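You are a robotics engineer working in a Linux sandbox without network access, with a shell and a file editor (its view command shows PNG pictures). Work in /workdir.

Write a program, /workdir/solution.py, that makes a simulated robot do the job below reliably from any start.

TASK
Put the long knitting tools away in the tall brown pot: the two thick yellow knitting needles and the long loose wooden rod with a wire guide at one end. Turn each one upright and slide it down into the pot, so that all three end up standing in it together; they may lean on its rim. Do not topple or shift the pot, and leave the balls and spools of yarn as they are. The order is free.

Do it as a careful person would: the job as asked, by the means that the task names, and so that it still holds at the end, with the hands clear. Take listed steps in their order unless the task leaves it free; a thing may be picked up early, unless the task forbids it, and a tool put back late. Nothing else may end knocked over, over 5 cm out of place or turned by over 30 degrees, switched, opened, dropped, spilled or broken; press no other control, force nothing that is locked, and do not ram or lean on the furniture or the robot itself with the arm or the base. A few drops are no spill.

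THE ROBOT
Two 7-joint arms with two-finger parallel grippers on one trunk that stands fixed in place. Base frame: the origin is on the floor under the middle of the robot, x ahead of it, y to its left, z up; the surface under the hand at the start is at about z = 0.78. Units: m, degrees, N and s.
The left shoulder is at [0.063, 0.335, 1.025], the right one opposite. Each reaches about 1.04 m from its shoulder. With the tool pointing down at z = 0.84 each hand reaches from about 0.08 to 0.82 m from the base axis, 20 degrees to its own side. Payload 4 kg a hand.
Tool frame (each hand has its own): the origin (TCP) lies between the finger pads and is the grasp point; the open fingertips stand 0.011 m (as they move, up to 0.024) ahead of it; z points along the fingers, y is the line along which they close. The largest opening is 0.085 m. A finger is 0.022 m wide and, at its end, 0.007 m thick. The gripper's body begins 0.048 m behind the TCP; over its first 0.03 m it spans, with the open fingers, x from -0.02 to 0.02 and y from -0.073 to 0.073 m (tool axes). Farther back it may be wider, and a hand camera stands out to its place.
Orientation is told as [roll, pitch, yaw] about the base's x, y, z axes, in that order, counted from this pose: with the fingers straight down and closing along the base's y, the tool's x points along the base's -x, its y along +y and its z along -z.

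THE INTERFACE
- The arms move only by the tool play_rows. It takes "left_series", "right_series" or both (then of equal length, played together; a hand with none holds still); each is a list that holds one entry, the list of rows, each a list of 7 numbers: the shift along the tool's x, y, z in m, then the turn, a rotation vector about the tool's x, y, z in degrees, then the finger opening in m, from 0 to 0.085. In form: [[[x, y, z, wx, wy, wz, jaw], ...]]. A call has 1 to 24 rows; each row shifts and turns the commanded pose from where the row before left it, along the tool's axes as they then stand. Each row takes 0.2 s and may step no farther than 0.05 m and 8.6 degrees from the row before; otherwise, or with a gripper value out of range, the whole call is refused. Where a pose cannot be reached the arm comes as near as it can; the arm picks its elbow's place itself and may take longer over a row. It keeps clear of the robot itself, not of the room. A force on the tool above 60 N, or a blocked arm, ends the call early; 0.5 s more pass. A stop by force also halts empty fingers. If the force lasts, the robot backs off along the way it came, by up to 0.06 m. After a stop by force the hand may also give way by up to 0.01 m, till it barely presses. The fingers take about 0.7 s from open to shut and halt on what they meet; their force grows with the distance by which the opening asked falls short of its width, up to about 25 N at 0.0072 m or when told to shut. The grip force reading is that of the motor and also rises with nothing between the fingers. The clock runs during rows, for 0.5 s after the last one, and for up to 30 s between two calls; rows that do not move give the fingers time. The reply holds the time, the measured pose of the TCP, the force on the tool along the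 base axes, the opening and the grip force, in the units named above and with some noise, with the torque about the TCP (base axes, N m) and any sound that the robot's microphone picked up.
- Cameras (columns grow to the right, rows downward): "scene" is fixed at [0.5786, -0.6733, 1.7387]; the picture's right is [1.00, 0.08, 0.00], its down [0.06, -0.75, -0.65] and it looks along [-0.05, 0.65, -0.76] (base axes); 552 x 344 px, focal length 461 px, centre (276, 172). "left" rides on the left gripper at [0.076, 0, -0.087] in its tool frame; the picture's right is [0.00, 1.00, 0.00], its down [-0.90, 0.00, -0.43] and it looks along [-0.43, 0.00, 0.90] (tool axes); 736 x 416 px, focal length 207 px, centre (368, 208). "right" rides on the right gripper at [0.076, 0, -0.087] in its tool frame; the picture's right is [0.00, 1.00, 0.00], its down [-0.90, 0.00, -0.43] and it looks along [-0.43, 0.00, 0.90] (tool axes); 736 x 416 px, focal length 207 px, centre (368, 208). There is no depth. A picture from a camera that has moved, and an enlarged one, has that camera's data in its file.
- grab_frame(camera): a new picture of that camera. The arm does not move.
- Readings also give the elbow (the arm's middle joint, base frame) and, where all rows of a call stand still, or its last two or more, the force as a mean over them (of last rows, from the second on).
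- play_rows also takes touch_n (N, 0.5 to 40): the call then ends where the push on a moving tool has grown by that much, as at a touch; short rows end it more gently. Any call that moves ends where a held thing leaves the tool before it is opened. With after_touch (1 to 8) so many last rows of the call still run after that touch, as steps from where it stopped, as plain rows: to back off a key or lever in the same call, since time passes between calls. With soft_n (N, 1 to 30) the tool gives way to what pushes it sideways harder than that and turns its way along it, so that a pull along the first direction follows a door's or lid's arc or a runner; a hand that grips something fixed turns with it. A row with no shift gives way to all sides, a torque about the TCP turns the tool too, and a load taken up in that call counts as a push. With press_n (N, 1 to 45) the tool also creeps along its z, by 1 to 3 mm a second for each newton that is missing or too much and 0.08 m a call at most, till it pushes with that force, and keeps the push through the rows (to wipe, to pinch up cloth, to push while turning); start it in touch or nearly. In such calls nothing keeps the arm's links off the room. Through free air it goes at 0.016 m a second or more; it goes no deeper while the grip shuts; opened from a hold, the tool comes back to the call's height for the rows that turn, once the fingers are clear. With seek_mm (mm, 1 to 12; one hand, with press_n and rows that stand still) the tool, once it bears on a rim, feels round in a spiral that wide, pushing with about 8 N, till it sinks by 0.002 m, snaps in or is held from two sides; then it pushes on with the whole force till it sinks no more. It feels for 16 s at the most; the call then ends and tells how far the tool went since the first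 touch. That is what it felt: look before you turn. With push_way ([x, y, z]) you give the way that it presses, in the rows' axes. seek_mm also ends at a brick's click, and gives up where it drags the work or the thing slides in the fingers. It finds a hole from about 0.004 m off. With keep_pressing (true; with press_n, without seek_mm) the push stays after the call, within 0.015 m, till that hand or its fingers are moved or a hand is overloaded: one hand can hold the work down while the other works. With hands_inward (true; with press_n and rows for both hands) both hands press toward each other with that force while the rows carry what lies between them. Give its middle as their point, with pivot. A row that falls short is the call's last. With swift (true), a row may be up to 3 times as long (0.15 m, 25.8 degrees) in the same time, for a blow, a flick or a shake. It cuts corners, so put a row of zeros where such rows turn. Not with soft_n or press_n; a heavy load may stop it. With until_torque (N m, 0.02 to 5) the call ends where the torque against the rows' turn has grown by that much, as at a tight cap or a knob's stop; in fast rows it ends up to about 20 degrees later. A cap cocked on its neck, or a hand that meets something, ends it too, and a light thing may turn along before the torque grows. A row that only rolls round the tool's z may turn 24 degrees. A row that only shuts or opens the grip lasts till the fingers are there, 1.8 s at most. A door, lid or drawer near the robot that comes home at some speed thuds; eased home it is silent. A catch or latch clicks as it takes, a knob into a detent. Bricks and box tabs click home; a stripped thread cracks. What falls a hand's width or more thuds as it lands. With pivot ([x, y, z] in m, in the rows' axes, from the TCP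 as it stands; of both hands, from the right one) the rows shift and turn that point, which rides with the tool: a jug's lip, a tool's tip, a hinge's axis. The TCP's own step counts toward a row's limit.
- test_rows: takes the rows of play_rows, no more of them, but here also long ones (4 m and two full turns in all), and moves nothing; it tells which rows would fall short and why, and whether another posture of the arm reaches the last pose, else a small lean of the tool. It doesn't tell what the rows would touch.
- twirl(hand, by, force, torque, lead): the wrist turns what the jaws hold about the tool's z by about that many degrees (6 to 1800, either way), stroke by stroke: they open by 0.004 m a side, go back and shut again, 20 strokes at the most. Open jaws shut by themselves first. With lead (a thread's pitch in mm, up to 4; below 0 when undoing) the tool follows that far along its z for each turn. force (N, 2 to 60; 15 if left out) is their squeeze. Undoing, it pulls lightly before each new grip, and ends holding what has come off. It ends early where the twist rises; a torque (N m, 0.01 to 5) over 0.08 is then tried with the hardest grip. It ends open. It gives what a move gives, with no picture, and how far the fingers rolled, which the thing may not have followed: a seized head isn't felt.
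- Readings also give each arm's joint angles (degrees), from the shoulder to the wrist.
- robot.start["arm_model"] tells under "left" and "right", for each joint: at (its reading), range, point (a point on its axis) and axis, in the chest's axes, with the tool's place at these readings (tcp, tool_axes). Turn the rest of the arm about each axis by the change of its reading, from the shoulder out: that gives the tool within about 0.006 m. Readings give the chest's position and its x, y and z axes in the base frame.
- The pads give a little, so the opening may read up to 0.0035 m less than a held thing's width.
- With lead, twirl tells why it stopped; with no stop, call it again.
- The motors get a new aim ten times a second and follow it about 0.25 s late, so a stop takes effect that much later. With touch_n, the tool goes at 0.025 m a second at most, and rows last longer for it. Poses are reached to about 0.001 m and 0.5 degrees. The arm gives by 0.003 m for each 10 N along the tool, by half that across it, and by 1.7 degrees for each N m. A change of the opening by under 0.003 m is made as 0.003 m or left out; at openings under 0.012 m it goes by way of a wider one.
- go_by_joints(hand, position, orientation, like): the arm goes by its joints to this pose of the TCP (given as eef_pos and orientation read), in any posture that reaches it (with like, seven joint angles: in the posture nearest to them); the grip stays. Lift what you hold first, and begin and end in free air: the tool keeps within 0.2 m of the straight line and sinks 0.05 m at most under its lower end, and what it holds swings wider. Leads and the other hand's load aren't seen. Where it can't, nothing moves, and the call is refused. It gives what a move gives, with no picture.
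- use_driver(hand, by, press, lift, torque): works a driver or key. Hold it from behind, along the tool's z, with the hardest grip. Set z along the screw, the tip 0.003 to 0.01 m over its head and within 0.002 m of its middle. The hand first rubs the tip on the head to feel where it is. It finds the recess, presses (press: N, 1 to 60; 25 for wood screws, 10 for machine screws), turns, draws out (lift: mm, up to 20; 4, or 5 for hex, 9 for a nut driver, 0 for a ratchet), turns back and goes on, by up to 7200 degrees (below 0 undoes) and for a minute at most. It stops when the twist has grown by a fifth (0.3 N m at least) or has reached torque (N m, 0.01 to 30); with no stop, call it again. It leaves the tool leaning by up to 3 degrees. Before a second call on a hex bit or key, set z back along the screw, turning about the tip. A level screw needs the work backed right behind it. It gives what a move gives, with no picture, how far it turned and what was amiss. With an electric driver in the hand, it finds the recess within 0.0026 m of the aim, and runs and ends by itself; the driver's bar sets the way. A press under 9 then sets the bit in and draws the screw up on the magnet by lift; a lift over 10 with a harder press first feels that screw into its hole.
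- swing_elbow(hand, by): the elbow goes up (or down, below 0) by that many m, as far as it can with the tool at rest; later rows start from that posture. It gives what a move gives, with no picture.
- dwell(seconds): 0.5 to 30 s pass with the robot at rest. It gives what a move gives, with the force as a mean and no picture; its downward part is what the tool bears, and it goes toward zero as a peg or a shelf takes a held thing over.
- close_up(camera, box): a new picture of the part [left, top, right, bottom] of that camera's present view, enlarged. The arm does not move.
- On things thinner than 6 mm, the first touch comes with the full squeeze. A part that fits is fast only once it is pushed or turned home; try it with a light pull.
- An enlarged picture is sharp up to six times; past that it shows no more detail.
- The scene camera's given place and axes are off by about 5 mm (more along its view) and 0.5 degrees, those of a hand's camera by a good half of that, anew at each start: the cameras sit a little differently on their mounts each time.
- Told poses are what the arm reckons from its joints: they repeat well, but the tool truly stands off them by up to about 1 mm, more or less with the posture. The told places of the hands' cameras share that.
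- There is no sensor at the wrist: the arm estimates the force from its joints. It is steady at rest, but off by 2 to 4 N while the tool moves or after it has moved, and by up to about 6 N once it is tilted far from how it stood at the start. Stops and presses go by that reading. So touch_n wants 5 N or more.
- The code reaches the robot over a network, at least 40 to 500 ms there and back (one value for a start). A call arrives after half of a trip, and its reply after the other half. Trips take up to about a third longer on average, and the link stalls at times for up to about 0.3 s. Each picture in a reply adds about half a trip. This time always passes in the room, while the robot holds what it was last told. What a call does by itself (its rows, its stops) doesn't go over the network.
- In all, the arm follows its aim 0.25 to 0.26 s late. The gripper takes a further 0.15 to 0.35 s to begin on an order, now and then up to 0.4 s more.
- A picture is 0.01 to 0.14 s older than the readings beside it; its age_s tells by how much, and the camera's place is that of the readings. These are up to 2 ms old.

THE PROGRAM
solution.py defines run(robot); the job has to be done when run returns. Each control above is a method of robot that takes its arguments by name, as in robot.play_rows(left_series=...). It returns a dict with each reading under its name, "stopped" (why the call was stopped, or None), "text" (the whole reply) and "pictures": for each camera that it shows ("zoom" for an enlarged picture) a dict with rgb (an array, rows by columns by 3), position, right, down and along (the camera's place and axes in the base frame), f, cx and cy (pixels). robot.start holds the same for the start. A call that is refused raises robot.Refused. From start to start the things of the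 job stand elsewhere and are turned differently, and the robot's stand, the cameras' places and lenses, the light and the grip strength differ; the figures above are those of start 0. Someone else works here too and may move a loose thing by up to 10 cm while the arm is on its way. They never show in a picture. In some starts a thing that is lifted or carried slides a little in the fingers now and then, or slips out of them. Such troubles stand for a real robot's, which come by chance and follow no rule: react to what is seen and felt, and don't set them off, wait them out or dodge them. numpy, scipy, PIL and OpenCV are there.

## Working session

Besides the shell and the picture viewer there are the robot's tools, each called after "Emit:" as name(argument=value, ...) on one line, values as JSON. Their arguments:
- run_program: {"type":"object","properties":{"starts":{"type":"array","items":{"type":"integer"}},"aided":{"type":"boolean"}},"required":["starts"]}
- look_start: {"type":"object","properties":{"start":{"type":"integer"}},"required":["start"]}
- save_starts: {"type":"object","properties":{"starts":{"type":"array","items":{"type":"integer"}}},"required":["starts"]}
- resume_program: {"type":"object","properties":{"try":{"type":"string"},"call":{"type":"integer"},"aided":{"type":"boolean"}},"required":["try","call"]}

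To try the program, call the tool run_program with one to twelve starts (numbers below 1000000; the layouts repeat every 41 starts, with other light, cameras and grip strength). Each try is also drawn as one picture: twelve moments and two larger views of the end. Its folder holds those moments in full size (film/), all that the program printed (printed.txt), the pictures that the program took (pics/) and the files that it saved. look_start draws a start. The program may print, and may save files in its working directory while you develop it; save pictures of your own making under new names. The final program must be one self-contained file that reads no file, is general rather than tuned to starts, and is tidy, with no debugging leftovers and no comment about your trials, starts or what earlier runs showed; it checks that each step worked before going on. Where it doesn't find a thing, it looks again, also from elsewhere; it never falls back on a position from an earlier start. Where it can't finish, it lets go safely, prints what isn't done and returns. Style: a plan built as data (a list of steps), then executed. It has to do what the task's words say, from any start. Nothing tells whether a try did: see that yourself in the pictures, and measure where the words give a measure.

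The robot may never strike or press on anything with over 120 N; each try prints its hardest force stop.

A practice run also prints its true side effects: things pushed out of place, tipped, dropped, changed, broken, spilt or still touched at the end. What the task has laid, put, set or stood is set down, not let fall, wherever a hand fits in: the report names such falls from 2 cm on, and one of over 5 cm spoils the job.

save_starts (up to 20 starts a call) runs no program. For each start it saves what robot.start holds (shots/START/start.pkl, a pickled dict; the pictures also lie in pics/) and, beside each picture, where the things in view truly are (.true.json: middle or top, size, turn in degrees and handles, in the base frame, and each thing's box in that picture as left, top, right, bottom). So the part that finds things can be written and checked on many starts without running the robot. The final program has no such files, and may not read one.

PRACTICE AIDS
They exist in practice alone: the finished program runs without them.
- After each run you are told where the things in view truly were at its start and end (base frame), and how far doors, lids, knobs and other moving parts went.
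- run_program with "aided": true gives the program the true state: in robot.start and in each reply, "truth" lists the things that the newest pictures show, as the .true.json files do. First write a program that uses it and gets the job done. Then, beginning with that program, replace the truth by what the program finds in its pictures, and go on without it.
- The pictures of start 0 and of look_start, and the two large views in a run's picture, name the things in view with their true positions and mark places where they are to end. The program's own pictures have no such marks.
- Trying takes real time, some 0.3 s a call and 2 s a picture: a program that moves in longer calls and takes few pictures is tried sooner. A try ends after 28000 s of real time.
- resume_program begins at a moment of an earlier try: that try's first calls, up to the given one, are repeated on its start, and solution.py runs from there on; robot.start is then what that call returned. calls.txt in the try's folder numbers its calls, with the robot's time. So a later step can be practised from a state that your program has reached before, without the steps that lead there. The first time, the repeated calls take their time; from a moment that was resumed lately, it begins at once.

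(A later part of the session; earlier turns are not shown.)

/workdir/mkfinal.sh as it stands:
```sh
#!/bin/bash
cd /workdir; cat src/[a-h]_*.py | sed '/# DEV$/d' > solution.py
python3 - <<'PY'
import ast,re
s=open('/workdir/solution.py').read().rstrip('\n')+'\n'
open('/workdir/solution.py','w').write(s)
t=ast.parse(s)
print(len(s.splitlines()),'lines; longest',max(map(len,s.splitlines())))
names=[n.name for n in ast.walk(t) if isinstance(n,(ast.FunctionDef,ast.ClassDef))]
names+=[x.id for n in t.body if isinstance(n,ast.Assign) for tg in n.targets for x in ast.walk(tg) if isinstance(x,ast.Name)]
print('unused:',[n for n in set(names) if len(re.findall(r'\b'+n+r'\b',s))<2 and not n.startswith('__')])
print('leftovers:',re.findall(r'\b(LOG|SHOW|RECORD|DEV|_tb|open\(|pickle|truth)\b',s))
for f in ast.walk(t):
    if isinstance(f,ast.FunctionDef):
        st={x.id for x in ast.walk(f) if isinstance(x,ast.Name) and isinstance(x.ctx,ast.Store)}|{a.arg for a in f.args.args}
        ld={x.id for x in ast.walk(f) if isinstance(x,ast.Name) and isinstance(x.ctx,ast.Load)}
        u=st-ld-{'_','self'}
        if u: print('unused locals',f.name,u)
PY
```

Emit:
run_program(starts=[411,414,418,420,422,425,429,430,432,436,437,440])

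```text
start 411: the program ran to its end; ended at 364 s after 194 calls; force stops 0; side effects: none; picture: runs/028_start411/film.png
truly, at the start (base frame, m): thick knitting needle middle [0.914, 0.018, 0.862], turned 137.0 degrees; needle pot middle [0.49, -0.16, 0.88], turned -90.0 degrees; thick knitting needle middle [0.887, -0.003, 0.844], turned -48.0 degrees; thread-guide mast middle [0.376, 0.084, 0.785], turned -65.0 degrees; ball of ladder ribbon middle [0.663, 0.104, 0.833], turned 75.0 degrees
truly, at the end (base frame, m): thick knitting needle middle [0.524, -0.168, 0.976], turned -118.0 degrees; needle pot middle [0.49, -0.16, 0.88], turned -90.0 degrees; thick knitting needle middle [0.476, -0.193, 0.979], turned 55.0 degrees; thread-guide mast middle [0.47, -0.144, 0.936], turned -8.0 degrees
truly, parts that move: kitchen scale tare button slides from 0 (shut) to 2 (open) mm: -0 at the start, -0 to -0 on the way, -0 at the end; lever of the button press turns from 0 (shut) to 62 (open) degrees: -0 at the start, -0 to -0 on the way, -0 at the end
All three tools stand in the pot.

start 414: the program ran to its end; ended at 370 s after 195 calls; force stops 0; side effects: none; picture: runs/028_start414/film.png
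truly, at the start (base frame, m): thick knitting needle middle [0.864, 0.018, 0.862], turned 137.0 degrees; needle pot middle [0.44, -0.16, 0.88], turned -90.0 degrees; thick knitting needle middle [0.837, -0.003, 0.844], turned -48.0 degrees; thread-guide mast middle [0.326, 0.084, 0.785], turned -65.0 degrees
truly, at the end (base frame, m): thick knitting needle middle [0.471, -0.172, 0.974], turned -112.0 degrees; needle pot middle [0.44, -0.16, 0.88], turned -90.0 degrees; thick knitting needle middle [0.476, -0.167, 0.983], turned 66.0 degrees; thread-guide mast middle [0.411, -0.155, 0.94], turned 11.0 degrees
truly, parts that move: kitchen scale tare button slides from 0 (shut) to 2 (open) mm: -0 at the start, -0 to -0 on the way, -0 at the end; lever of the button press turns from 0 (shut) to 62 (open) degrees: -0 at the start, -0 to -0 on the way, -0 at the end
All three tools stand in the pot.

start 418: the program ran to its end; ended at 335 s after 192 calls; force stops 0; side effects: none; picture: runs/028_start418/film.png
truly, at the start (base frame, m): thick knitting needle middle [0.864, 0.018, 0.862], turned 137.0 degrees; needle pot middle [0.44, -0.16, 0.88], turned -90.0 degrees; thick knitting needle middle [0.837, -0.003, 0.844], turned -48.0 degrees; thread-guide mast middle [0.326, 0.084, 0.785], turned -65.0 degrees; ball of ladder ribbon middle [0.613, 0.104, 0.833], turned 75.0 degrees; spool of waxed cord middle [0.645, 0.206, 0.815], turned 153.0 degrees
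truly, at the end (base frame, m): thick knitting needle middle [0.473, -0.172, 0.98], turned -112.0 degrees; needle pot middle [0.44, -0.16, 0.88], turned -90.0 degrees; thick knitting needle middle [0.459, -0.17, 0.984], turned 60.0 degrees; thread-guide mast middle [0.431, -0.139, 0.941], turned 10.0 degrees
truly, parts that move: kitchen scale tare button slides from 0 (shut) to 2 (open) mm: -0 at the start, -0 to -0 on the way, -0 at the end; lever of the button press turns from 0 (shut) to 62 (open) degrees: -0 at the start, -0 to -0 on the way, -0 at the end
All three tools stand in the pot.

start 420: the program ran to its end; ended at 346 s after 197 calls; force stops 0; side effects: none; picture: runs/028_start420/film.png
truly, at the start (base frame, m): thick knitting needle middle [0.914, -0.082, 0.862], turned 137.0 degrees; needle pot middle [0.49, -0.26, 0.88], turned -90.0 degrees; thick knitting needle middle [0.887, -0.103, 0.844], turned -48.0 degrees; thread-guide mast middle [0.376, -0.016, 0.785], turned -65.0 degrees
truly, at the end (base frame, m): thick knitting needle middle [0.525, -0.263, 0.979], turned -141.0 degrees; needle pot middle [0.49, -0.26, 0.88], turned -90.0 degrees; thick knitting needle middle [0.476, -0.293, 0.98], turned 68.0 degrees; thread-guide mast middle [0.463, -0.265, 0.938], turned 7.0 degrees
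truly, parts that move: lever of the button press turns from 0 (shut) to 62 (open) degrees: -0 at the start, -0 to -0 on the way, -0 at the end; row key of the counter slides from 0 (shut) to 2 (open) mm: -0 at the start, -0 to -0 on the way, -0 at the end; zero key of the counter slides from 0 (shut) to 2 (open) mm: -0 at the start, -0 to -0 on the way, -0 at the end; ram of the button press slides from 0 (shut) to 48 (open) mm: 0 at the start, 0 to 0 on the way, 0 at the end; kitchen scale tare button slides from 0 (shut) to 2 (open) mm: -0 at the start, -0 to -0 on the way, -0 at the end
REFUSED right [-3.1 -0.4  8.9 75.7  0.  69.5 53.1] [  3.5984 -43.9891  -9.329   95.2351  36.6873  62.7735  69.7157]
Looking again: the right arm did not arrive (it took another posture).
All three tools stand in the pot.

start 422: the program ran to its end; ended at 374 s after 197 calls; force stops 0; side effects: none; picture: runs/028_start422/film.png
truly, at the start (base frame, m): thick knitting needle middle [0.864, -0.032, 0.862], turned 137.0 degrees; needle pot middle [0.44, -0.21, 0.88], turned -90.0 degrees; thick knitting needle middle [0.837, -0.053, 0.844], turned -48.0 degrees; thread-guide mast middle [0.326, 0.034, 0.785], turned -65.0 degrees
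truly, at the end (base frame, m): thick knitting needle middle [0.473, -0.223, 0.979], turned -129.0 degrees; needle pot middle [0.44, -0.21, 0.88], turned -90.0 degrees; thick knitting needle middle [0.424, -0.242, 0.978], turned 55.0 degrees; thread-guide mast middle [0.411, -0.203, 0.939], turned 9.0 degrees; lever of the button press middle [0.543, 0.682, 1.087], turned to -0.0 degrees (shut 0.0, open 62.0); ram of the button press middle [0.6, 0.705, 0.961], slid to 0.0 (shut 0.0, open 0.048)
truly, parts that move: kitchen scale tare button slides from 0 (shut) to 2 (open) mm: -0 at the start, -0 to -0 on the way, -0 at the end; ram of the button press slides from 0 (shut) to 48 (open) mm: 0 at the start, 0 to 0 on the way, 0 at the end; lever of the button press turns from 0 (shut) to 62 (open) degrees: -0 at the start, -0 to -0 on the way, -0 at the end
All three tools stand in the pot.

start 425: the program ran to its end; ended at 333 s after 193 calls; force stops 0; side effects: none; picture: runs/028_start425/film.png
truly, at the start (base frame, m): thick knitting needle middle [0.864, 0.018, 0.862], turned 137.0 degrees; needle pot middle [0.44, -0.16, 0.88], turned -90.0 degrees; thick knitting needle middle [0.837, -0.003, 0.844], turned -48.0 degrees; thread-guide mast middle [0.326, 0.084, 0.785], turned -65.0 degrees; ball of ladder ribbon middle [0.613, 0.104, 0.833], turned 75.0 degrees
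truly, at the end (base frame, m): thick knitting needle middle [0.474, -0.17, 0.979], turned -114.0 degrees; needle pot middle [0.44, -0.16, 0.88], turned -90.0 degrees; thick knitting needle middle [0.44, -0.194, 0.975], turned 50.0 degrees; thread-guide mast middle [0.415, -0.145, 0.94], turned 10.0 degrees
truly, parts that move: kitchen scale tare button slides from 0 (shut) to 2 (open) mm: -0 at the start, -0 to -0 on the way, -0 at the end; lever of the button press turns from 0 (shut) to 62 (open) degrees: -0 at the start, -0 to -0 on the way, -0 at the end
All three tools stand in the pot.

start 429: the program ran to its end; ended at 334 s after 192 calls; force stops 0; side effects: none; picture: runs/028_start429/film.png
truly, at the start (base frame, m): thick knitting needle middle [0.964, 0.068, 0.862], turned 137.0 degrees; needle pot middle [0.54, -0.11, 0.88], turned -90.0 degrees; thick knitting needle middle [0.937, 0.047, 0.844], turned -48.0 degrees; thread-guide mast middle [0.426, 0.134, 0.785], turned -65.0 degrees
truly, at the end (base frame, m): thick knitting needle middle [0.572, -0.118, 0.973], turned -115.0 degrees; needle pot middle [0.54, -0.11, 0.88], turned -90.0 degrees; thick knitting needle middle [0.575, -0.11, 0.977], turned 75.0 degrees; thread-guide mast middle [0.515, -0.123, 0.94], turned 69.0 degrees; lever of the button press middle [0.643, 0.782, 1.087], turned to -0.0 degrees (shut 0.0, open 62.0)
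truly, parts that move: lever of the button press turns from 0 (shut) to 62 (open) degrees: -0 at the start, -0 to -0 on the way, -0 at the end; kitchen scale tare button slides from 0 (shut) to 2 (open) mm: -0 at the start, -0 to -0 on the way, -0 at the end
All three tools stand in the pot.

start 430: the program ran to its end; ended at 355 s after 194 calls; force stops 0; side effects: none; picture: runs/028_start430/film.png
truly, at the start (base frame, m): thick knitting needle middle [0.864, 0.068, 0.862], turned 137.0 degrees; needle pot middle [0.44, -0.11, 0.88], turned -90.0 degrees; thick knitting needle middle [0.837, 0.047, 0.844], turned -48.0 degrees; thread-guide mast middle [0.326, 0.134, 0.785], turned -65.0 degrees
truly, at the end (base frame, m): thick knitting needle middle [0.474, -0.121, 0.979], turned -112.0 degrees; needle pot middle [0.44, -0.11, 0.88], turned -90.0 degrees; thick knitting needle middle [0.419, -0.136, 0.976], turned 50.0 degrees; thread-guide mast middle [0.415, -0.104, 0.936], turned 8.0 degrees; lever of the button press middle [0.543, 0.782, 1.087], turned to -0.0 degrees (shut 0.0, open 62.0)
truly, parts that move: kitchen scale tare button slides from 0 (shut) to 2 (open) mm: -0 at the start, -0 to -0 on the way, -0 at the end; lever of the button press turns from 0 (shut) to 62 (open) degrees: -0 at the start, -0 to -0 on the way, -0 at the end
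All three tools stand in the pot.

start 432: the program ran to its end; ended at 373 s after 194 calls; force stops 0; side effects: none; picture: runs/028_start432/film.png
truly, at the start (base frame, m): thick knitting needle middle [0.864, -0.082, 0.862], turned 137.0 degrees; needle pot middle [0.44, -0.26, 0.88], turned -90.0 degrees; thick knitting needle middle [0.837, -0.103, 0.844], turned -48.0 degrees; thread-guide mast middle [0.326, -0.016, 0.785], turned -65.0 degrees
truly, at the end (base frame, m): thick knitting needle middle [0.473, -0.268, 0.975], turned -131.0 degrees; needle pot middle [0.44, -0.26, 0.88], turned -90.0 degrees; thick knitting needle middle [0.439, -0.294, 0.974], turned 44.0 degrees; thread-guide mast middle [0.423, -0.243, 0.939], turned 14.0 degrees; lever of the button press middle [0.543, 0.632, 1.087], turned to -0.0 degrees (shut 0.0, open 62.0); ram of the button press middle [0.6, 0.655, 0.961], slid to 0.0 (shut 0.0, open 0.048)
truly, parts that move: row key of the counter slides from 0 (shut) to 2 (open) mm: -0 at the start, -0 to -0 on the way, -0 at the end; ram of the button press slides from 0 (shut) to 48 (open) mm: 0 at the start, 0 to 0 on the way, 0 at the end; kitchen scale tare button slides from 0 (shut) to 2 (open) mm: -0 at the start, -0 to -0 on the way, -0 at the end; lever of the button press turns from 0 (shut) to 62 (open) degrees: -0 at the start, -0 to -0 on the way, -0 at the end
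All three tools stand in the pot.

start 436: the program ran to its end; ended at 343 s after 194 calls; force stops 0; side effects: none; picture: runs/028_start436/film.png
truly, at the start (base frame, m): thick knitting needle middle [0.864, 0.018, 0.862], turned 137.0 degrees; needle pot middle [0.44, -0.16, 0.88], turned -90.0 degrees; thick knitting needle middle [0.837, -0.003, 0.844], turned -48.0 degrees; thread-guide mast middle [0.326, 0.084, 0.785], turned -65.0 degrees; ball of ladder ribbon middle [0.613, 0.104, 0.833], turned 75.0 degrees
truly, at the end (base frame, m): thick knitting needle middle [0.473, -0.173, 0.979], turned -112.0 degrees; needle pot middle [0.44, -0.16, 0.88], turned -90.0 degrees; thick knitting needle middle [0.435, -0.195, 0.979], turned 66.0 degrees; thread-guide mast middle [0.412, -0.152, 0.939], turned 10.0 degrees
truly, parts that move: kitchen scale tare button slides from 0 (shut) to 2 (open) mm: -0 at the start, -0 to -0 on the way, -0 at the end; lever of the button press turns from 0 (shut) to 62 (open) degrees: -0 at the start, -0 to -0 on the way, -0 at the end
All three tools stand in the pot.

start 437: the program ran to its end; ended at 346 s after 197 calls; force stops 0; side effects: none; picture: runs/028_start437/film.png
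truly, at the start (base frame, m): thick knitting needle middle [0.864, -0.032, 0.862], turned 137.0 degrees; needle pot middle [0.44, -0.21, 0.88], turned -90.0 degrees; thick knitting needle middle [0.837, -0.053, 0.844], turned -48.0 degrees; thread-guide mast middle [0.326, 0.034, 0.785], turned -65.0 degrees; ball of ladder ribbon middle [0.613, 0.054, 0.833], turned 75.0 degrees
truly, at the end (base frame, m): thick knitting needle middle [0.473, -0.223, 0.979], turned -126.0 degrees; needle pot middle [0.44, -0.21, 0.88], turned -90.0 degrees; thick knitting needle middle [0.412, -0.233, 0.979], turned 53.0 degrees; thread-guide mast middle [0.415, -0.196, 0.94], turned 11.0 degrees; lever of the button press middle [0.543, 0.682, 1.087], turned to -0.0 degrees (shut 0.0, open 62.0); ram of the button press middle [0.6, 0.705, 0.961], slid to 0.0 (shut 0.0, open 0.048)
truly, parts that move: kitchen scale tare button slides from 0 (shut) to 2 (open) mm: -0 at the start, -0 to -0 on the way, -0 at the end; ram of the button press slides from 0 (shut) to 48 (open) mm: 0 at the start, 0 to 0 on the way, 0 at the end; lever of the button press turns from 0 (shut) to 62 (open) degrees: -0 at the start, -0 to -0 on the way, -0 at the end
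All three tools stand in the pot.

start 440: the program ran to its end; ended at 364 s after 191 calls; force stops 0; side effects: none; picture: runs/028_start440/film.png
truly, at the start (base frame, m): thick knitting needle middle [0.914, -0.082, 0.862], turned 137.0 degrees; needle pot middle [0.49, -0.26, 0.88], turned -90.0 degrees; thick knitting needle middle [0.887, -0.103, 0.844], turned -48.0 degrees; thread-guide mast middle [0.376, -0.016, 0.785], turned -65.0 degrees
truly, at the end (base frame, m): thick knitting needle middle [0.525, -0.26, 0.978], turned -127.0 degrees; needle pot middle [0.49, -0.26, 0.88], turned -90.0 degrees; thick knitting needle middle [0.49, -0.294, 0.975], turned 60.0 degrees; thread-guide mast middle [0.466, -0.254, 0.939], turned 56.0 degrees
truly, parts that move: row key of the counter slides from 0 (shut) to 2 (open) mm: -0 at the start, -0 to -0 on the way, -0 at the end; zero key of the counter slides from 0 (shut) to 2 (open) mm: -0 at the start, -0 to -0 on the way, -0 at the end; ram of the button press slides from 0 (shut) to 48 (open) mm: 0 at the start, 0 to 0 on the way, 0 at the end; kitchen scale tare button slides from 0 (shut) to 2 (open) mm: -0 at the start, -0 to -0 on the way, -0 at the end; lever of the button press turns from 0 (shut) to 62 (open) degrees: -0 at the start, -0 to -0 on the way, -0 at the end
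All three tools stand in the pot.
```

```bash
cd /workdir && ./mkfinal.sh && wc -l solution.py && grep -c DEV solution.py; head -40 solution.py
```

```text
1823 lines; longest 120
unused: []
leftovers: []
1823 solution.py
0
"""Stand the two knitting needles and the wooden rod in the tall pot.

One hand takes a tool near one end, turns it upright and lowers it to the floor of the pot, while the
other hand's camera measures the pot and how the tool sits in the fingers. All places come from the
hand cameras; every move is checked first against a sphere model of the arms.
"""
import contextlib
import functools
import itertools
import warnings
from dataclasses import dataclass, replace

import cv2
import numpy as np
from scipy.optimize import least_squares
from scipy.spatial import cKDTree
from scipy.spatial.transform import Rotation

HANDS = ("left", "right")
UP = np.array([0.0, 0.0, 1.0])
TOOL_AT_REST = np.diag([-1.0, 1.0, -1.0])
CAMERA_PLACE = np.array([0.076, 0.0, -0.087])
CAMERA_PITCH = 25.6
PARKED = (-12, 0, 0, 75, 0, 70)  # joint angles that keep an arm at its own side
OPEN = 0.085
FINGERTIP = 0.024
STEREO = 0.05  # the step between pictures that are taken in a row
NEAR = 0.06  # how far before a grasp the hand takes its last look
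TILTS = (0, 12, 25, 35, 45)  # of the hand towards the foot of the tool that it holds
HOVER = 0.055  # how far a carried tool's foot waits over the rim

TABLE = 0.78
CLUTTER = TABLE + 0.11
POT_OUTER, POT_INNER = 0.045, 0.041
POT_FLOOR, POT_RIM = TABLE + 0.005, TABLE + 0.2
POINT = 0.016  # a needle's point is too thin to show, and comes on top of its length


@dataclass(frozen=True)
class Look:
```

Emit:
run_program(starts=[31,32,33,34,35,36,37,38,39,40])

```text
start 31: the program ran to its end; ended at 500 s after 249 calls; force stops 0; side effects: none; picture: runs/029_start31/film.png
truly, at the start (base frame, m): thick knitting needle middle [0.964, 0.018, 0.862], turned 137.0 degrees; needle pot middle [0.54, -0.16, 0.88], turned -90.0 degrees; thick knitting needle middle [0.937, -0.003, 0.844], turned -48.0 degrees; thread-guide mast middle [0.426, 0.084, 0.785], turned -65.0 degrees
truly, at the end (base frame, m): thick knitting needle middle [0.575, -0.152, 0.978], turned -110.0 degrees; needle pot middle [0.54, -0.16, 0.88], turned -90.0 degrees; thick knitting needle middle [0.555, -0.191, 0.976], turned 131.0 degrees; thread-guide mast middle [0.516, -0.161, 0.94], turned 88.0 degrees; lever of the button press middle [0.643, 0.732, 1.087], turned to -0.0 degrees (shut 0.0, open 62.0)
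truly, parts that move: lever of the button press turns from 0 (shut) to 62 (open) degrees: -0 at the start, -0 to -0 on the way, -0 at the end; kitchen scale tare button slides from 0 (shut) to 2 (open) mm: -0 at the start, -0 to -0 on the way, -0 at the end
Setback: the fingers did not close on the knitting needle.
All three tools stand in the pot.

start 32: the program ran to its end; ended at 351 s after 189 calls; force stops 0; side effects: none; picture: runs/029_start32/film.png
truly, at the start (base frame, m): thick knitting needle middle [0.914, 0.118, 0.862], turned 137.0 degrees; needle pot middle [0.49, -0.06, 0.88], turned -90.0 degrees; thick knitting needle middle [0.887, 0.097, 0.844], turned -48.0 degrees; thread-guide mast middle [0.376, 0.184, 0.785], turned -65.0 degrees
truly, at the end (base frame, m): thick knitting needle middle [0.525, -0.068, 0.978], turned -110.0 degrees; needle pot middle [0.49, -0.06, 0.88], turned -90.0 degrees; thick knitting needle middle [0.455, -0.068, 0.978], turned 89.0 degrees; thread-guide mast middle [0.486, -0.041, 0.939], turned -5.0 degrees
truly, parts that move: kitchen scale tare button slides from 0 (shut) to 2 (open) mm: -0 at the start, -0 to -0 on the way, -0 at the end; lever of the button press turns from 0 (shut) to 62 (open) degrees: -0 at the start, -0 to -0 on the way, -0 at the end
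All three tools stand in the pot.

start 33: the program ran to its end; ended at 394 s after 192 calls; force stops 0; side effects: none; picture: runs/029_start33/film.png
truly, at the start (base frame, m): thick knitting needle middle [0.864, 0.118, 0.862], turned 137.0 degrees; needle pot middle [0.44, -0.06, 0.88], turned -90.0 degrees; thick knitting needle middle [0.837, 0.097, 0.844], turned -48.0 degrees; thread-guide mast middle [0.326, 0.184, 0.785], turned -65.0 degrees; ball of ladder ribbon middle [0.613, 0.204, 0.833], turned 75.0 degrees; spool of waxed cord middle [0.645, 0.306, 0.815], turned 153.0 degrees
truly, at the end (base frame, m): thick knitting needle middle [0.474, -0.062, 0.975], turned -25.0 degrees; needle pot middle [0.44, -0.06, 0.88], turned -90.0 degrees; thick knitting needle middle [0.475, -0.054, 0.978], turned 55.0 degrees; thread-guide mast middle [0.426, -0.049, 0.942], turned -171.0 degrees; lever of the button press middle [0.543, 0.832, 1.087], turned to -0.0 degrees (shut 0.0, open 62.0)
truly, parts that move: kitchen scale tare button slides from 0 (shut) to 2 (open) mm: -0 at the start, -0 to -0 on the way, -0 at the end; lever of the button press turns from 0 (shut) to 62 (open) degrees: -0 at the start, -0 to -0 on the way, -0 at the end
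All three tools stand in the pot.

start 34: the program ran to its end; ended at 416 s after 196 calls; force stops 0; side effects: none; picture: runs/029_start34/film.png
truly, at the start (base frame, m): thick knitting needle middle [0.864, 0.018, 0.862], turned 137.0 degrees; needle pot middle [0.44, -0.16, 0.88], turned -90.0 degrees; thick knitting needle middle [0.837, -0.003, 0.844], turned -48.0 degrees; thread-guide mast middle [0.326, 0.084, 0.785], turned -65.0 degrees; ball of ladder ribbon middle [0.613, 0.104, 0.833], turned 75.0 degrees
truly, at the end (base frame, m): thick knitting needle middle [0.475, -0.165, 0.98], turned -113.0 degrees; needle pot middle [0.44, -0.16, 0.88], turned -90.0 degrees; thick knitting needle middle [0.412, -0.18, 0.975], turned 49.0 degrees; thread-guide mast middle [0.431, -0.157, 0.943], turned 10.0 degrees
truly, parts that move: kitchen scale tare button slides from 0 (shut) to 2 (open) mm: -0 at the start, -0 to -0 on the way, -0 at the end; lever of the button press turns from 0 (shut) to 62 (open) degrees: -0 at the start, -0 to -0 on the way, -0 at the end
All three tools stand in the pot.

start 35: the program ran to its end; ended at 334 s after 192 calls; force stops 0; side effects: none; picture: runs/029_start35/film.png
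truly, at the start (base frame, m): thick knitting needle middle [0.864, 0.118, 0.862], turned 137.0 degrees; needle pot middle [0.44, -0.06, 0.88], turned -90.0 degrees; thick knitting needle middle [0.837, 0.097, 0.844], turned -48.0 degrees; thread-guide mast middle [0.326, 0.184, 0.785], turned -65.0 degrees
truly, at the end (base frame, m): thick knitting needle middle [0.473, -0.072, 0.979], turned -98.0 degrees; needle pot middle [0.44, -0.06, 0.88], turned -90.0 degrees; thick knitting needle middle [0.453, -0.091, 0.974], turned 64.0 degrees; thread-guide mast middle [0.421, -0.041, 0.942], turned 15.0 degrees; window handle middle [0.676, -0.829, 1.347], turned to 0.0 degrees (shut 0.0, open 90.0); lever of the button press middle [0.543, 0.832, 1.087], turned to -0.0 degrees (shut 0.0, open 62.0)
truly, parts that move: kitchen scale tare button slides from 0 (shut) to 2 (open) mm: -0 at the start, -0 to -0 on the way, -0 at the end; lever of the button press turns from 0 (shut) to 62 (open) degrees: -0 at the start, -0 to -0 on the way, -0 at the end; window handle turns from 0 (shut) to 90 (open) degrees: 0 at the start, 0 to 0 on the way, 0 at the end
All three tools stand in the pot.

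start 36: the program ran to its end; ended at 439 s after 220 calls; force stops 0; side effects: none; picture: runs/029_start36/film.png
truly, at the start (base frame, m): thick knitting needle middle [0.864, 0.018, 0.862], turned 137.0 degrees; needle pot middle [0.44, -0.16, 0.88], turned -90.0 degrees; thick knitting needle middle [0.837, -0.003, 0.844], turned -48.0 degrees; thread-guide mast middle [0.326, 0.084, 0.785], turned -65.0 degrees; ball of ladder ribbon middle [0.613, 0.104, 0.833], turned 75.0 degrees
truly, at the end (base frame, m): thick knitting needle middle [0.47, -0.173, 0.974], turned -113.0 degrees; needle pot middle [0.44, -0.16, 0.88], turned -90.0 degrees; thick knitting needle middle [0.476, -0.166, 0.982], turned 67.0 degrees; thread-guide mast middle [0.409, -0.172, 0.94], turned 11.0 degrees; lever of the button press middle [0.543, 0.732, 1.087], turned to -0.0 degrees (shut 0.0, open 62.0)
truly, parts that move: kitchen scale tare button slides from 0 (shut) to 2 (open) mm: -0 at the start, -0 to -0 on the way, -0 at the end; lever of the button press turns from 0 (shut) to 62 (open) degrees: -0 at the start, -0 to -0 on the way, -0 at the end
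Setback: not all of the tools were found.
All three tools stand in the pot.

start 37: the program ran to its end; ended at 396 s after 197 calls; force stops 0; side effects: none; picture: runs/029_start37/film.png
truly, at the start (base frame, m): thick knitting needle middle [0.864, -0.032, 0.862], turned 137.0 degrees; needle pot middle [0.44, -0.21, 0.88], turned -90.0 degrees; thick knitting needle middle [0.837, -0.053, 0.844], turned -48.0 degrees; thread-guide mast middle [0.326, 0.034, 0.785], turned -65.0 degrees; ball of ladder ribbon middle [0.613, 0.054, 0.833], turned 75.0 degrees
truly, at the end (base frame, m): thick knitting needle middle [0.474, -0.22, 0.979], turned -129.0 degrees; needle pot middle [0.44, -0.21, 0.88], turned -90.0 degrees; thick knitting needle middle [0.426, -0.243, 0.978], turned 55.0 degrees; thread-guide mast middle [0.413, -0.214, 0.937], turned 7.0 degrees; lever of the button press middle [0.543, 0.682, 1.087], turned to -0.0 degrees (shut 0.0, open 62.0); ram of the button press middle [0.6, 0.705, 0.961], slid to 0.0 (shut 0.0, open 0.048)
truly, parts that move: kitchen scale tare button slides from 0 (shut) to 2 (open) mm: -0 at the start, -0 to -0 on the way, -0 at the end; lever of the button press turns from 0 (shut) to 62 (open) degrees: -0 at the start, -0 to -0 on the way, -0 at the end; ram of the button press slides from 0 (shut) to 48 (open) mm: 0 at the start, 0 to 0 on the way, 0 at the end
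All three tools stand in the pot.

start 38: the program ran to its end; ended at 410 s after 195 calls; force stops 0; side effects: none; picture: runs/029_start38/film.png
truly, at the start (base frame, m): thick knitting needle middle [0.864, 0.018, 0.862], turned 137.0 degrees; needle pot middle [0.44, -0.16, 0.88], turned -90.0 degrees; thick knitting needle middle [0.837, -0.003, 0.844], turned -48.0 degrees; thread-guide mast middle [0.326, 0.084, 0.785], turned -65.0 degrees; ball of ladder ribbon middle [0.613, 0.104, 0.833], turned 75.0 degrees; kitchen scale tare button middle [0.584, -0.385, 0.799], slid to -0.0 (shut 0.0, open 0.002)
truly, at the end (base frame, m): thick knitting needle middle [0.474, -0.171, 0.979], turned -112.0 degrees; needle pot middle [0.44, -0.16, 0.88], turned -90.0 degrees; thick knitting needle middle [0.418, -0.187, 0.978], turned 58.0 degrees; thread-guide mast middle [0.417, -0.144, 0.939], turned 9.0 degrees
truly, parts that move: kitchen scale tare button slides from 0 (shut) to 2 (open) mm: -0 at the start, -0 to -0 on the way, -0 at the end; lever of the button press turns from 0 (shut) to 62 (open) degrees: -0 at the start, -0 to -0 on the way, -0 at the end
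All three tools stand in the pot.

start 39: the program ran to its end; ended at 370 s after 192 calls; force stops 0; side effects: none; picture: runs/029_start39/film.png
truly, at the start (base frame, m): thick knitting needle middle [0.864, 0.018, 0.862], turned 137.0 degrees; needle pot middle [0.44, -0.16, 0.88], turned -90.0 degrees; thick knitting needle middle [0.837, -0.003, 0.844], turned -48.0 degrees; thread-guide mast middle [0.326, 0.084, 0.785], turned -65.0 degrees; ball of ladder ribbon middle [0.613, 0.104, 0.833], turned 75.0 degrees
truly, at the end (base frame, m): thick knitting needle middle [0.473, -0.173, 0.979], turned -113.0 degrees; needle pot middle [0.44, -0.16, 0.88], turned -90.0 degrees; thick knitting needle middle [0.416, -0.186, 0.98], turned 70.0 degrees; thread-guide mast middle [0.415, -0.166, 0.937], turned 2.0 degrees
truly, parts that move: kitchen scale tare button slides from 0 (shut) to 2 (open) mm: -0 at the start, -0 to -0 on the way, -0 at the end; lever of the button press turns from 0 (shut) to 62 (open) degrees: -0 at the start, -0 to -0 on the way, -0 at the end
All three tools stand in the pot.

start 40: the program ran to its end; ended at 350 s after 194 calls; force stops 0; side effects: none; picture: runs/029_start40/film.png
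truly, at the start (base frame, m): thick knitting needle middle [0.914, 0.018, 0.862], turned 137.0 degrees; needle pot middle [0.49, -0.16, 0.88], turned -90.0 degrees; thick knitting needle middle [0.887, -0.003, 0.844], turned -48.0 degrees; thread-guide mast middle [0.376, 0.084, 0.785], turned -65.0 degrees
truly, at the end (base frame, m): thick knitting needle middle [0.525, -0.162, 0.98], turned -126.0 degrees; needle pot middle [0.49, -0.16, 0.88], turned -90.0 degrees; thick knitting needle middle [0.475, -0.193, 0.979], turned 45.0 degrees; thread-guide mast middle [0.47, -0.146, 0.941], turned 66.0 degrees
truly, parts that move: kitchen scale tare button slides from 0 (shut) to 2 (open) mm: -0 at the start, -0 to -0 on the way, -0 at the end; lever of the button press turns from 0 (shut) to 62 (open) degrees: -0 at the start, -0 to -0 on the way, -0 at the end
All three tools stand in the pot.
```

View /workdir/runs/029_start31/film.png

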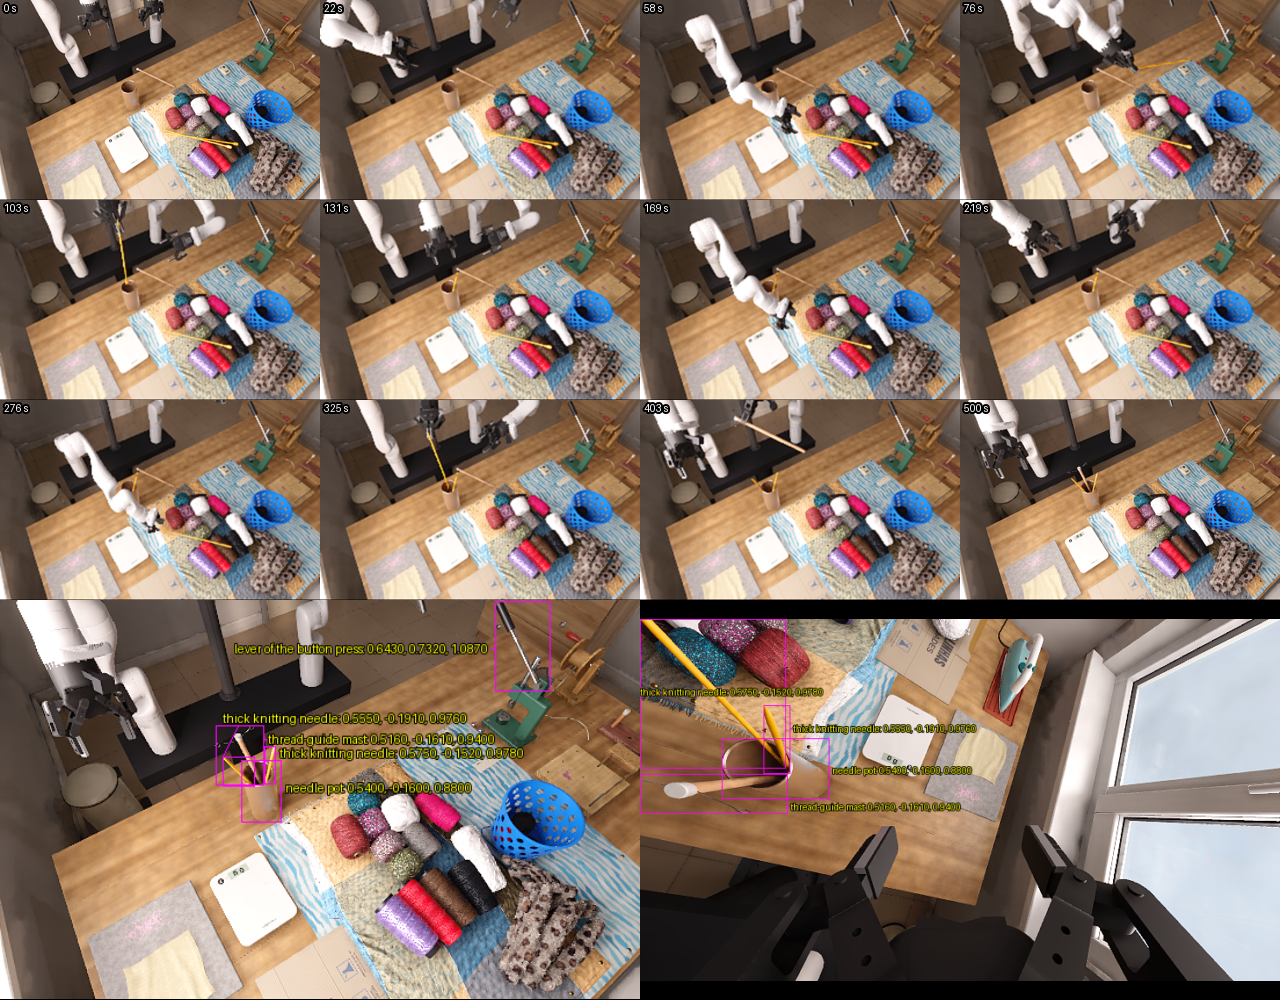

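```bash
cd /workdir && ls runs/029_start31 runs/029_start31/film | head -40; cat runs/029_start31/printed.txt; cut -c1-170 runs/029_start31/calls.txt | sed -n 1,140p
```

```text
runs/029_start31:
calls.txt
film
film.png
pics
printed.txt
solution.py

runs/029_start31/film:
00_0s.png
01_22s.png
02_58s.png
03_76s.png
04_103s.png
05_131s.png
06_169s.png
07_219s.png
08_276s.png
09_325s.png
10_403s.png
11_500s.png
Setback: the fingers did not close on the knitting needle.
All three tools stand in the pot.
1 2.8 s go_by_joints
2 5.5 s go_by_joints
3 6.8 s dwell
4 7.1 s grab_frame
5 9.7 s go_by_joints
6 11.0 s dwell
7 11.3 s grab_frame
8 14.3 s go_by_joints
9 17.0 s go_by_joints
10 18.2 s dwell
11 18.5 s grab_frame
12 21.1 s go_by_joints
13 22.5 s dwell
14 22.9 s grab_frame
15 36.2 s go_by_joints
16 38.6 s go_by_joints
17 41.1 s go_by_joints
18 42.3 s play_rows
19 43.3 s play_rows
20 43.6 s grab_frame
21 45.9 s play_rows
22 47.7 s play_rows
23 48.0 s grab_frame
24 49.4 s play_rows
25 50.4 s play_rows
26 50.7 s grab_frame
27 58.0 s go_by_joints
28 59.3 s go_by_joints
29 63.4 s play_rows
30 63.7 s grab_frame
31 67.7 s play_rows
32 69.5 s play_rows
33 71.1 s play_rows
34 72.7 s play_rows
35 76.4 s go_by_joints
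36 80.8 s go_by_joints
37 84.4 s go_by_joints
38 87.3 s go_by_joints
39 88.7 s dwell
40 89.9 s play_rows
41 90.9 s play_rows
42 91.2 s close_up
43 92.9 s play_rows
44 93.9 s play_rows
45 94.2 s close_up
46 95.6 s play_rows
47 96.7 s play_rows
48 97.0 s close_up
49 103.4 s play_rows
50 103.7 s close_up
51 105.1 s play_rows
52 108.1 s play_rows
53 108.4 s close_up
54 109.8 s play_rows
55 115.8 s play_rows
56 119.3 s play_rows
57 121.8 s play_rows
58 123.6 s play_rows
59 126.2 s play_rows
60 128.5 s play_rows
61 129.8 s play_rows
62 130.8 s play_rows
63 131.1 s close_up
64 132.7 s play_rows
65 133.7 s play_rows
66 133.9 s close_up
67 135.4 s play_rows
68 136.4 s play_rows
69 136.7 s close_up
70 137.3 s grab_frame
71 142.8 s go_by_joints
72 145.7 s go_by_joints
73 149.5 s go_by_joints
74 152.1 s go_by_joints
75 154.6 s go_by_joints
76 155.8 s play_rows
77 156.8 s play_rows
78 157.2 s grab_frame
79 158.8 s play_rows
80 159.8 s play_rows
81 160.2 s grab_frame
82 161.7 s play_rows
83 162.7 s play_rows
84 163.0 s grab_frame
85 169.2 s go_by_joints
86 173.6 s play_rows
87 173.9 s grab_frame
88 178.1 s play_rows
89 179.1 s play_rows
90 181.1 s play_rows
91 182.9 s play_rows
92 186.3 s play_rows
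93 191.6 s play_rows
94 193.7 s play_rows
95 196.6 s go_by_joints
96 197.8 s dwell
97 198.2 s grab_frame
98 200.8 s go_by_joints
99 202.1 s dwell
100 202.5 s grab_frame
101 205.8 s go_by_joints
102 207.1 s dwell
103 207.4 s grab_frame
104 210.1 s go_by_joints
105 211.4 s dwell
106 211.7 s grab_frame
107 219.1 s go_by_joints
108 222.1 s go_by_joints
109 225.2 s go_by_joints
110 226.5 s dwell
111 227.8 s play_rows
112 228.8 s play_rows
113 229.1 s close_up
114 230.7 s play_rows
115 231.7 s play_rows
116 232.0 s close_up
117 233.4 s play_rows
118 234.4 s play_rows
119 234.7 s close_up
120 242.3 s go_by_joints
121 245.5 s go_by_joints
122 248.7 s go_by_joints
123 251.3 s go_by_joints
124 253.7 s go_by_joints
125 256.1 s go_by_joints
126 257.3 s play_rows
127 258.3 s play_rows
128 258.6 s grab_frame
129 260.9 s play_rows
130 262.7 s play_rows
131 263.0 s grab_frame
132 264.4 s play_rows
133 265.4 s play_rows
134 265.7 s grab_frame
135 271.3 s go_by_joints
136 275.8 s play_rows
137 276.2 s grab_frame
138 280.6 s play_rows
139 281.6 s play_rows
140 283.2 s play_rows
```

```bash
cd /workdir && ls runs/029_start31/pics | grep png | tr '\n' ' '; echo; grep -n "did not close" -B32 -A12 solution.py | sed -n 1,110p
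```

```text
000_left.png 000_right.png 000_scene.png 005_left.png 009_left.png 014_right.png 018_right.png 026_right.png 030_right.png 033_right.png 039_right.png 055_zoom.png 058_zoom.png 062_zoom.png 065_zoom.png 068_zoom.png 082_zoom.png 085_zoom.png 088_zoom.png 089_right.png 099_right.png 102_right.png 106_right.png 110_right.png 122_left.png 126_left.png 129_right.png 132_right.png 140_zoom.png 144_zoom.png 147_zoom.png 157_right.png 161_right.png 164_right.png 168_right.png 184_zoom.png 187_zoom.png 190_zoom.png 192_zoom.png 195_zoom.png 207_zoom.png 210_zoom.png 213_zoom.png 214_right.png 222_left.png 225_left.png 228_left.png 233_left.png 250_zoom.png 254_zoom.png 257_zoom.png 259_zoom.png 262_zoom.png 273_zoom.png 276_zoom.png 279_zoom.png 280_left.png 
1579-    def renew(self, views, known, found):
1580-        """Replaces the known tools by the nearest of those found anew."""
1581-        renewed, used = {}, []
1582-        for old, new in sorted(itertools.product(known, found), key=lambda pair: pair[0].offset(pair[1])):
1583-            if old not in renewed and new not in used and old.offset(new) < 0.16:
1584-                used.append(new)
1585-                others = sorted(self.first_seen, key=new.offset)[1:]
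1586-                renewed[old] = footed(views, fitted(views + self.overview, new, others).towards(old.axis), 0.55)
1587-        self.lying = [renewed.get(stick, stick) for stick in self.lying]
1588-        return renewed
1589-
1590-    def take(self):
1591-        """Comes close, checks that the tool is still there, feels its way down and shuts the fingers."""
1592-        body, grasp, hand = self.body, self.grasp, self.hand
1593-        stick, kind = grasp.stick, grasp.stick.kind
1594-        body.travel(hand, grasp.postures)
1595-        body.jaw[hand] = kind.opening
1596-        if body.feel(hand, grasp.position - NEAR * grasp.axes[:, 2], grasp.axes, 0.02) > 0.005:
1597-            raise Setback(f"the {hand} hand met something on its way to the {kind.name}")
1598-        others, views = [lying for lying in self.lying if lying is not self.target], [body.picture(hand)]
1599-        seen, score = placed(views, fitted(views, stick, others, 0.008), others, 0.12)
1600-        if score < stick.least or norm(seen.middle - stick.middle) > 0.04:
1601-            raise Setback(f"the {kind.name} has moved")
1602-        across, error = grasp.axes[:, 1], seen.nearest(grasp.position) - stick.nearest(grasp.position)
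1603-        goal = grasp.position + np.clip(error @ across, -0.004, 0.004) * across - 0.008 * grasp.low * UP
1604-        body.feel(hand, goal, grasp.axes, 0.004)
1605-        if stick.distance(body.pose(hand)[0]) > FINGERTIP + 0.004 * grasp.low:
1606-            raise Setback(f"the {hand} hand met something near the {kind.name}")
1607-        if body.now["stopped"]:
1608-            body.move(hand, body.pose(hand)[0] + 0.002 * UP, grasp.axes)
1609-        body.grip(hand, 0.0)
1610-        if not kind.radius < body.width(hand) < 2 * kind.radius + 0.004:
1611:            raise Setback(f"the fingers did not close on the {kind.name}")
1612-        self.hold(stick.pinched(*body.pose(hand)))
1613-        self.lying, self.lifted = others, None
1614-
1615-    def lift(self):
1616-        body, hand = self.body, self.hand
1617-        position, axes = body.pose(hand)
1618-        spheres = carried(body.tool_spheres(hand), position, axes)
1619-        rise = CLUTTER + 0.05 - np.min(spheres[:, 2] - spheres[:, 3])
1620-        body.move(hand, position + 0.03 * UP, axes, step=0.008)
1621-        body.move(hand, position + max(rise, 0.05) * UP, axes, step=0.02)
1622-        self.lifted = body.joints(hand)
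1623-
```

```bash
cd /workdir && python3 - <<'E'
from PIL import Image, ImageDraw
import glob
ims=[]
for s in range(31,41):
    f=sorted(glob.glob(f'runs/029_start{s}/film/*.png'))
    im=Image.open(f[-1]).convert('RGB'); 
    im=im.resize((480,int(480*im.height/im.width)))
    ImageDraw.Draw(im).text((4,16),str(s),fill=(255,255,0))
    ims.append(im)
w,h=ims[0].size
M=Image.new('RGB',(w*4,h*3))
for i,im in enumerate(ims): M.paste(im,((i%4)*w,(i//4)*h))
M.save('ends29.png'); print(M.size)
E
```

```text
(1920, 900)
```

View /workdir/ends29.png

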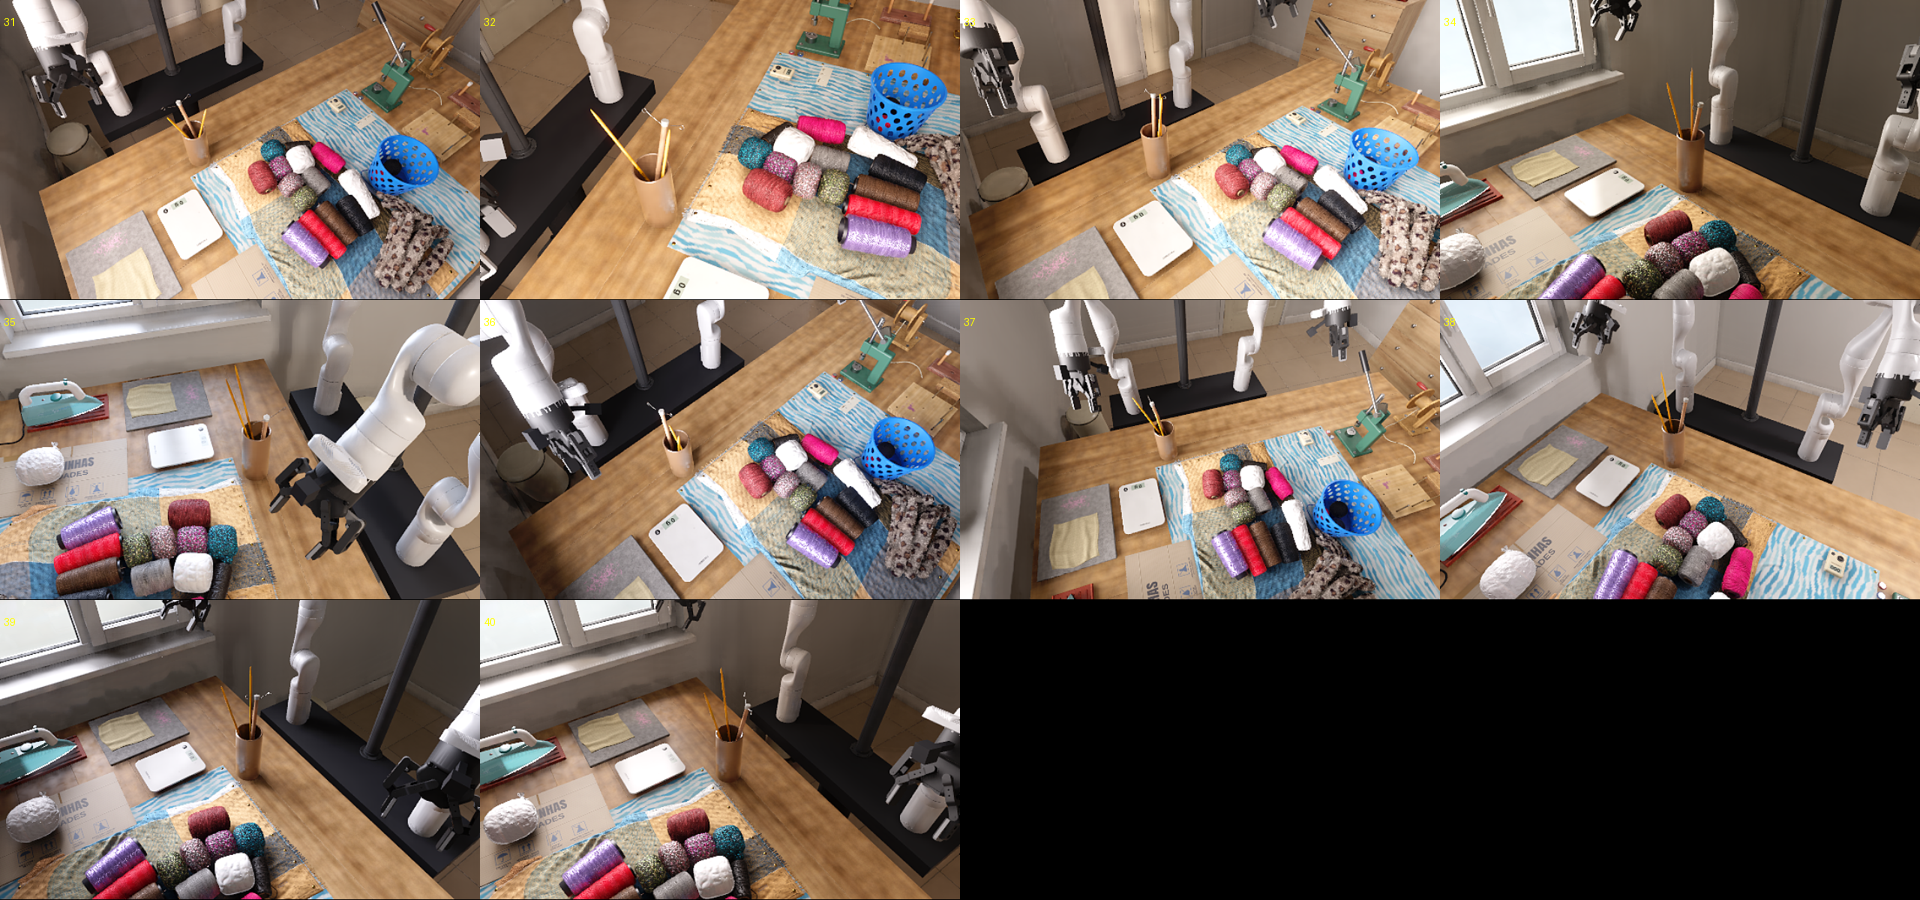

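```bash
cd /workdir && python3 - <<'E'
from PIL import Image
d='runs/029_start31/pics/'
fs=['106_right.png','110_right.png','164_right.png','168_right.png']
ims=[Image.open(d+f).convert('RGB') for f in fs]
w,h=ims[0].size
M=Image.new('RGB',(2*w,2*h))
for i,im in enumerate(ims): M.paste(im,((i%2)*w,(i//2)*h))
M.save('miss31.png')
E
cat runs/029_start31/pics/110_right.json; echo; cat runs/029_start31/pics/168_right.json; echo; cmp solution.py runs/029_start31/solution.py && echo same-as-tested
```

```text
{"position": [0.8176, -0.129, 0.9802], "right": [0.5912, -0.7815, -0.1995], "down": [-0.8008, -0.5981, -0.0299], "along": [-0.0959, 0.1775, -0.9795], "f": 207.2, "cx": 368.0, "cy": 208.0, "age_s": 0.036}
{"position": [0.8189, -0.1304, 0.9793], "right": [0.5969, -0.7764, -0.2026], "down": [-0.7959, -0.6049, -0.0268], "along": [-0.1017, 0.1772, -0.9789], "f": 207.2, "cx": 368.0, "cy": 208.0, "age_s": 0.043}
same-as-tested
```

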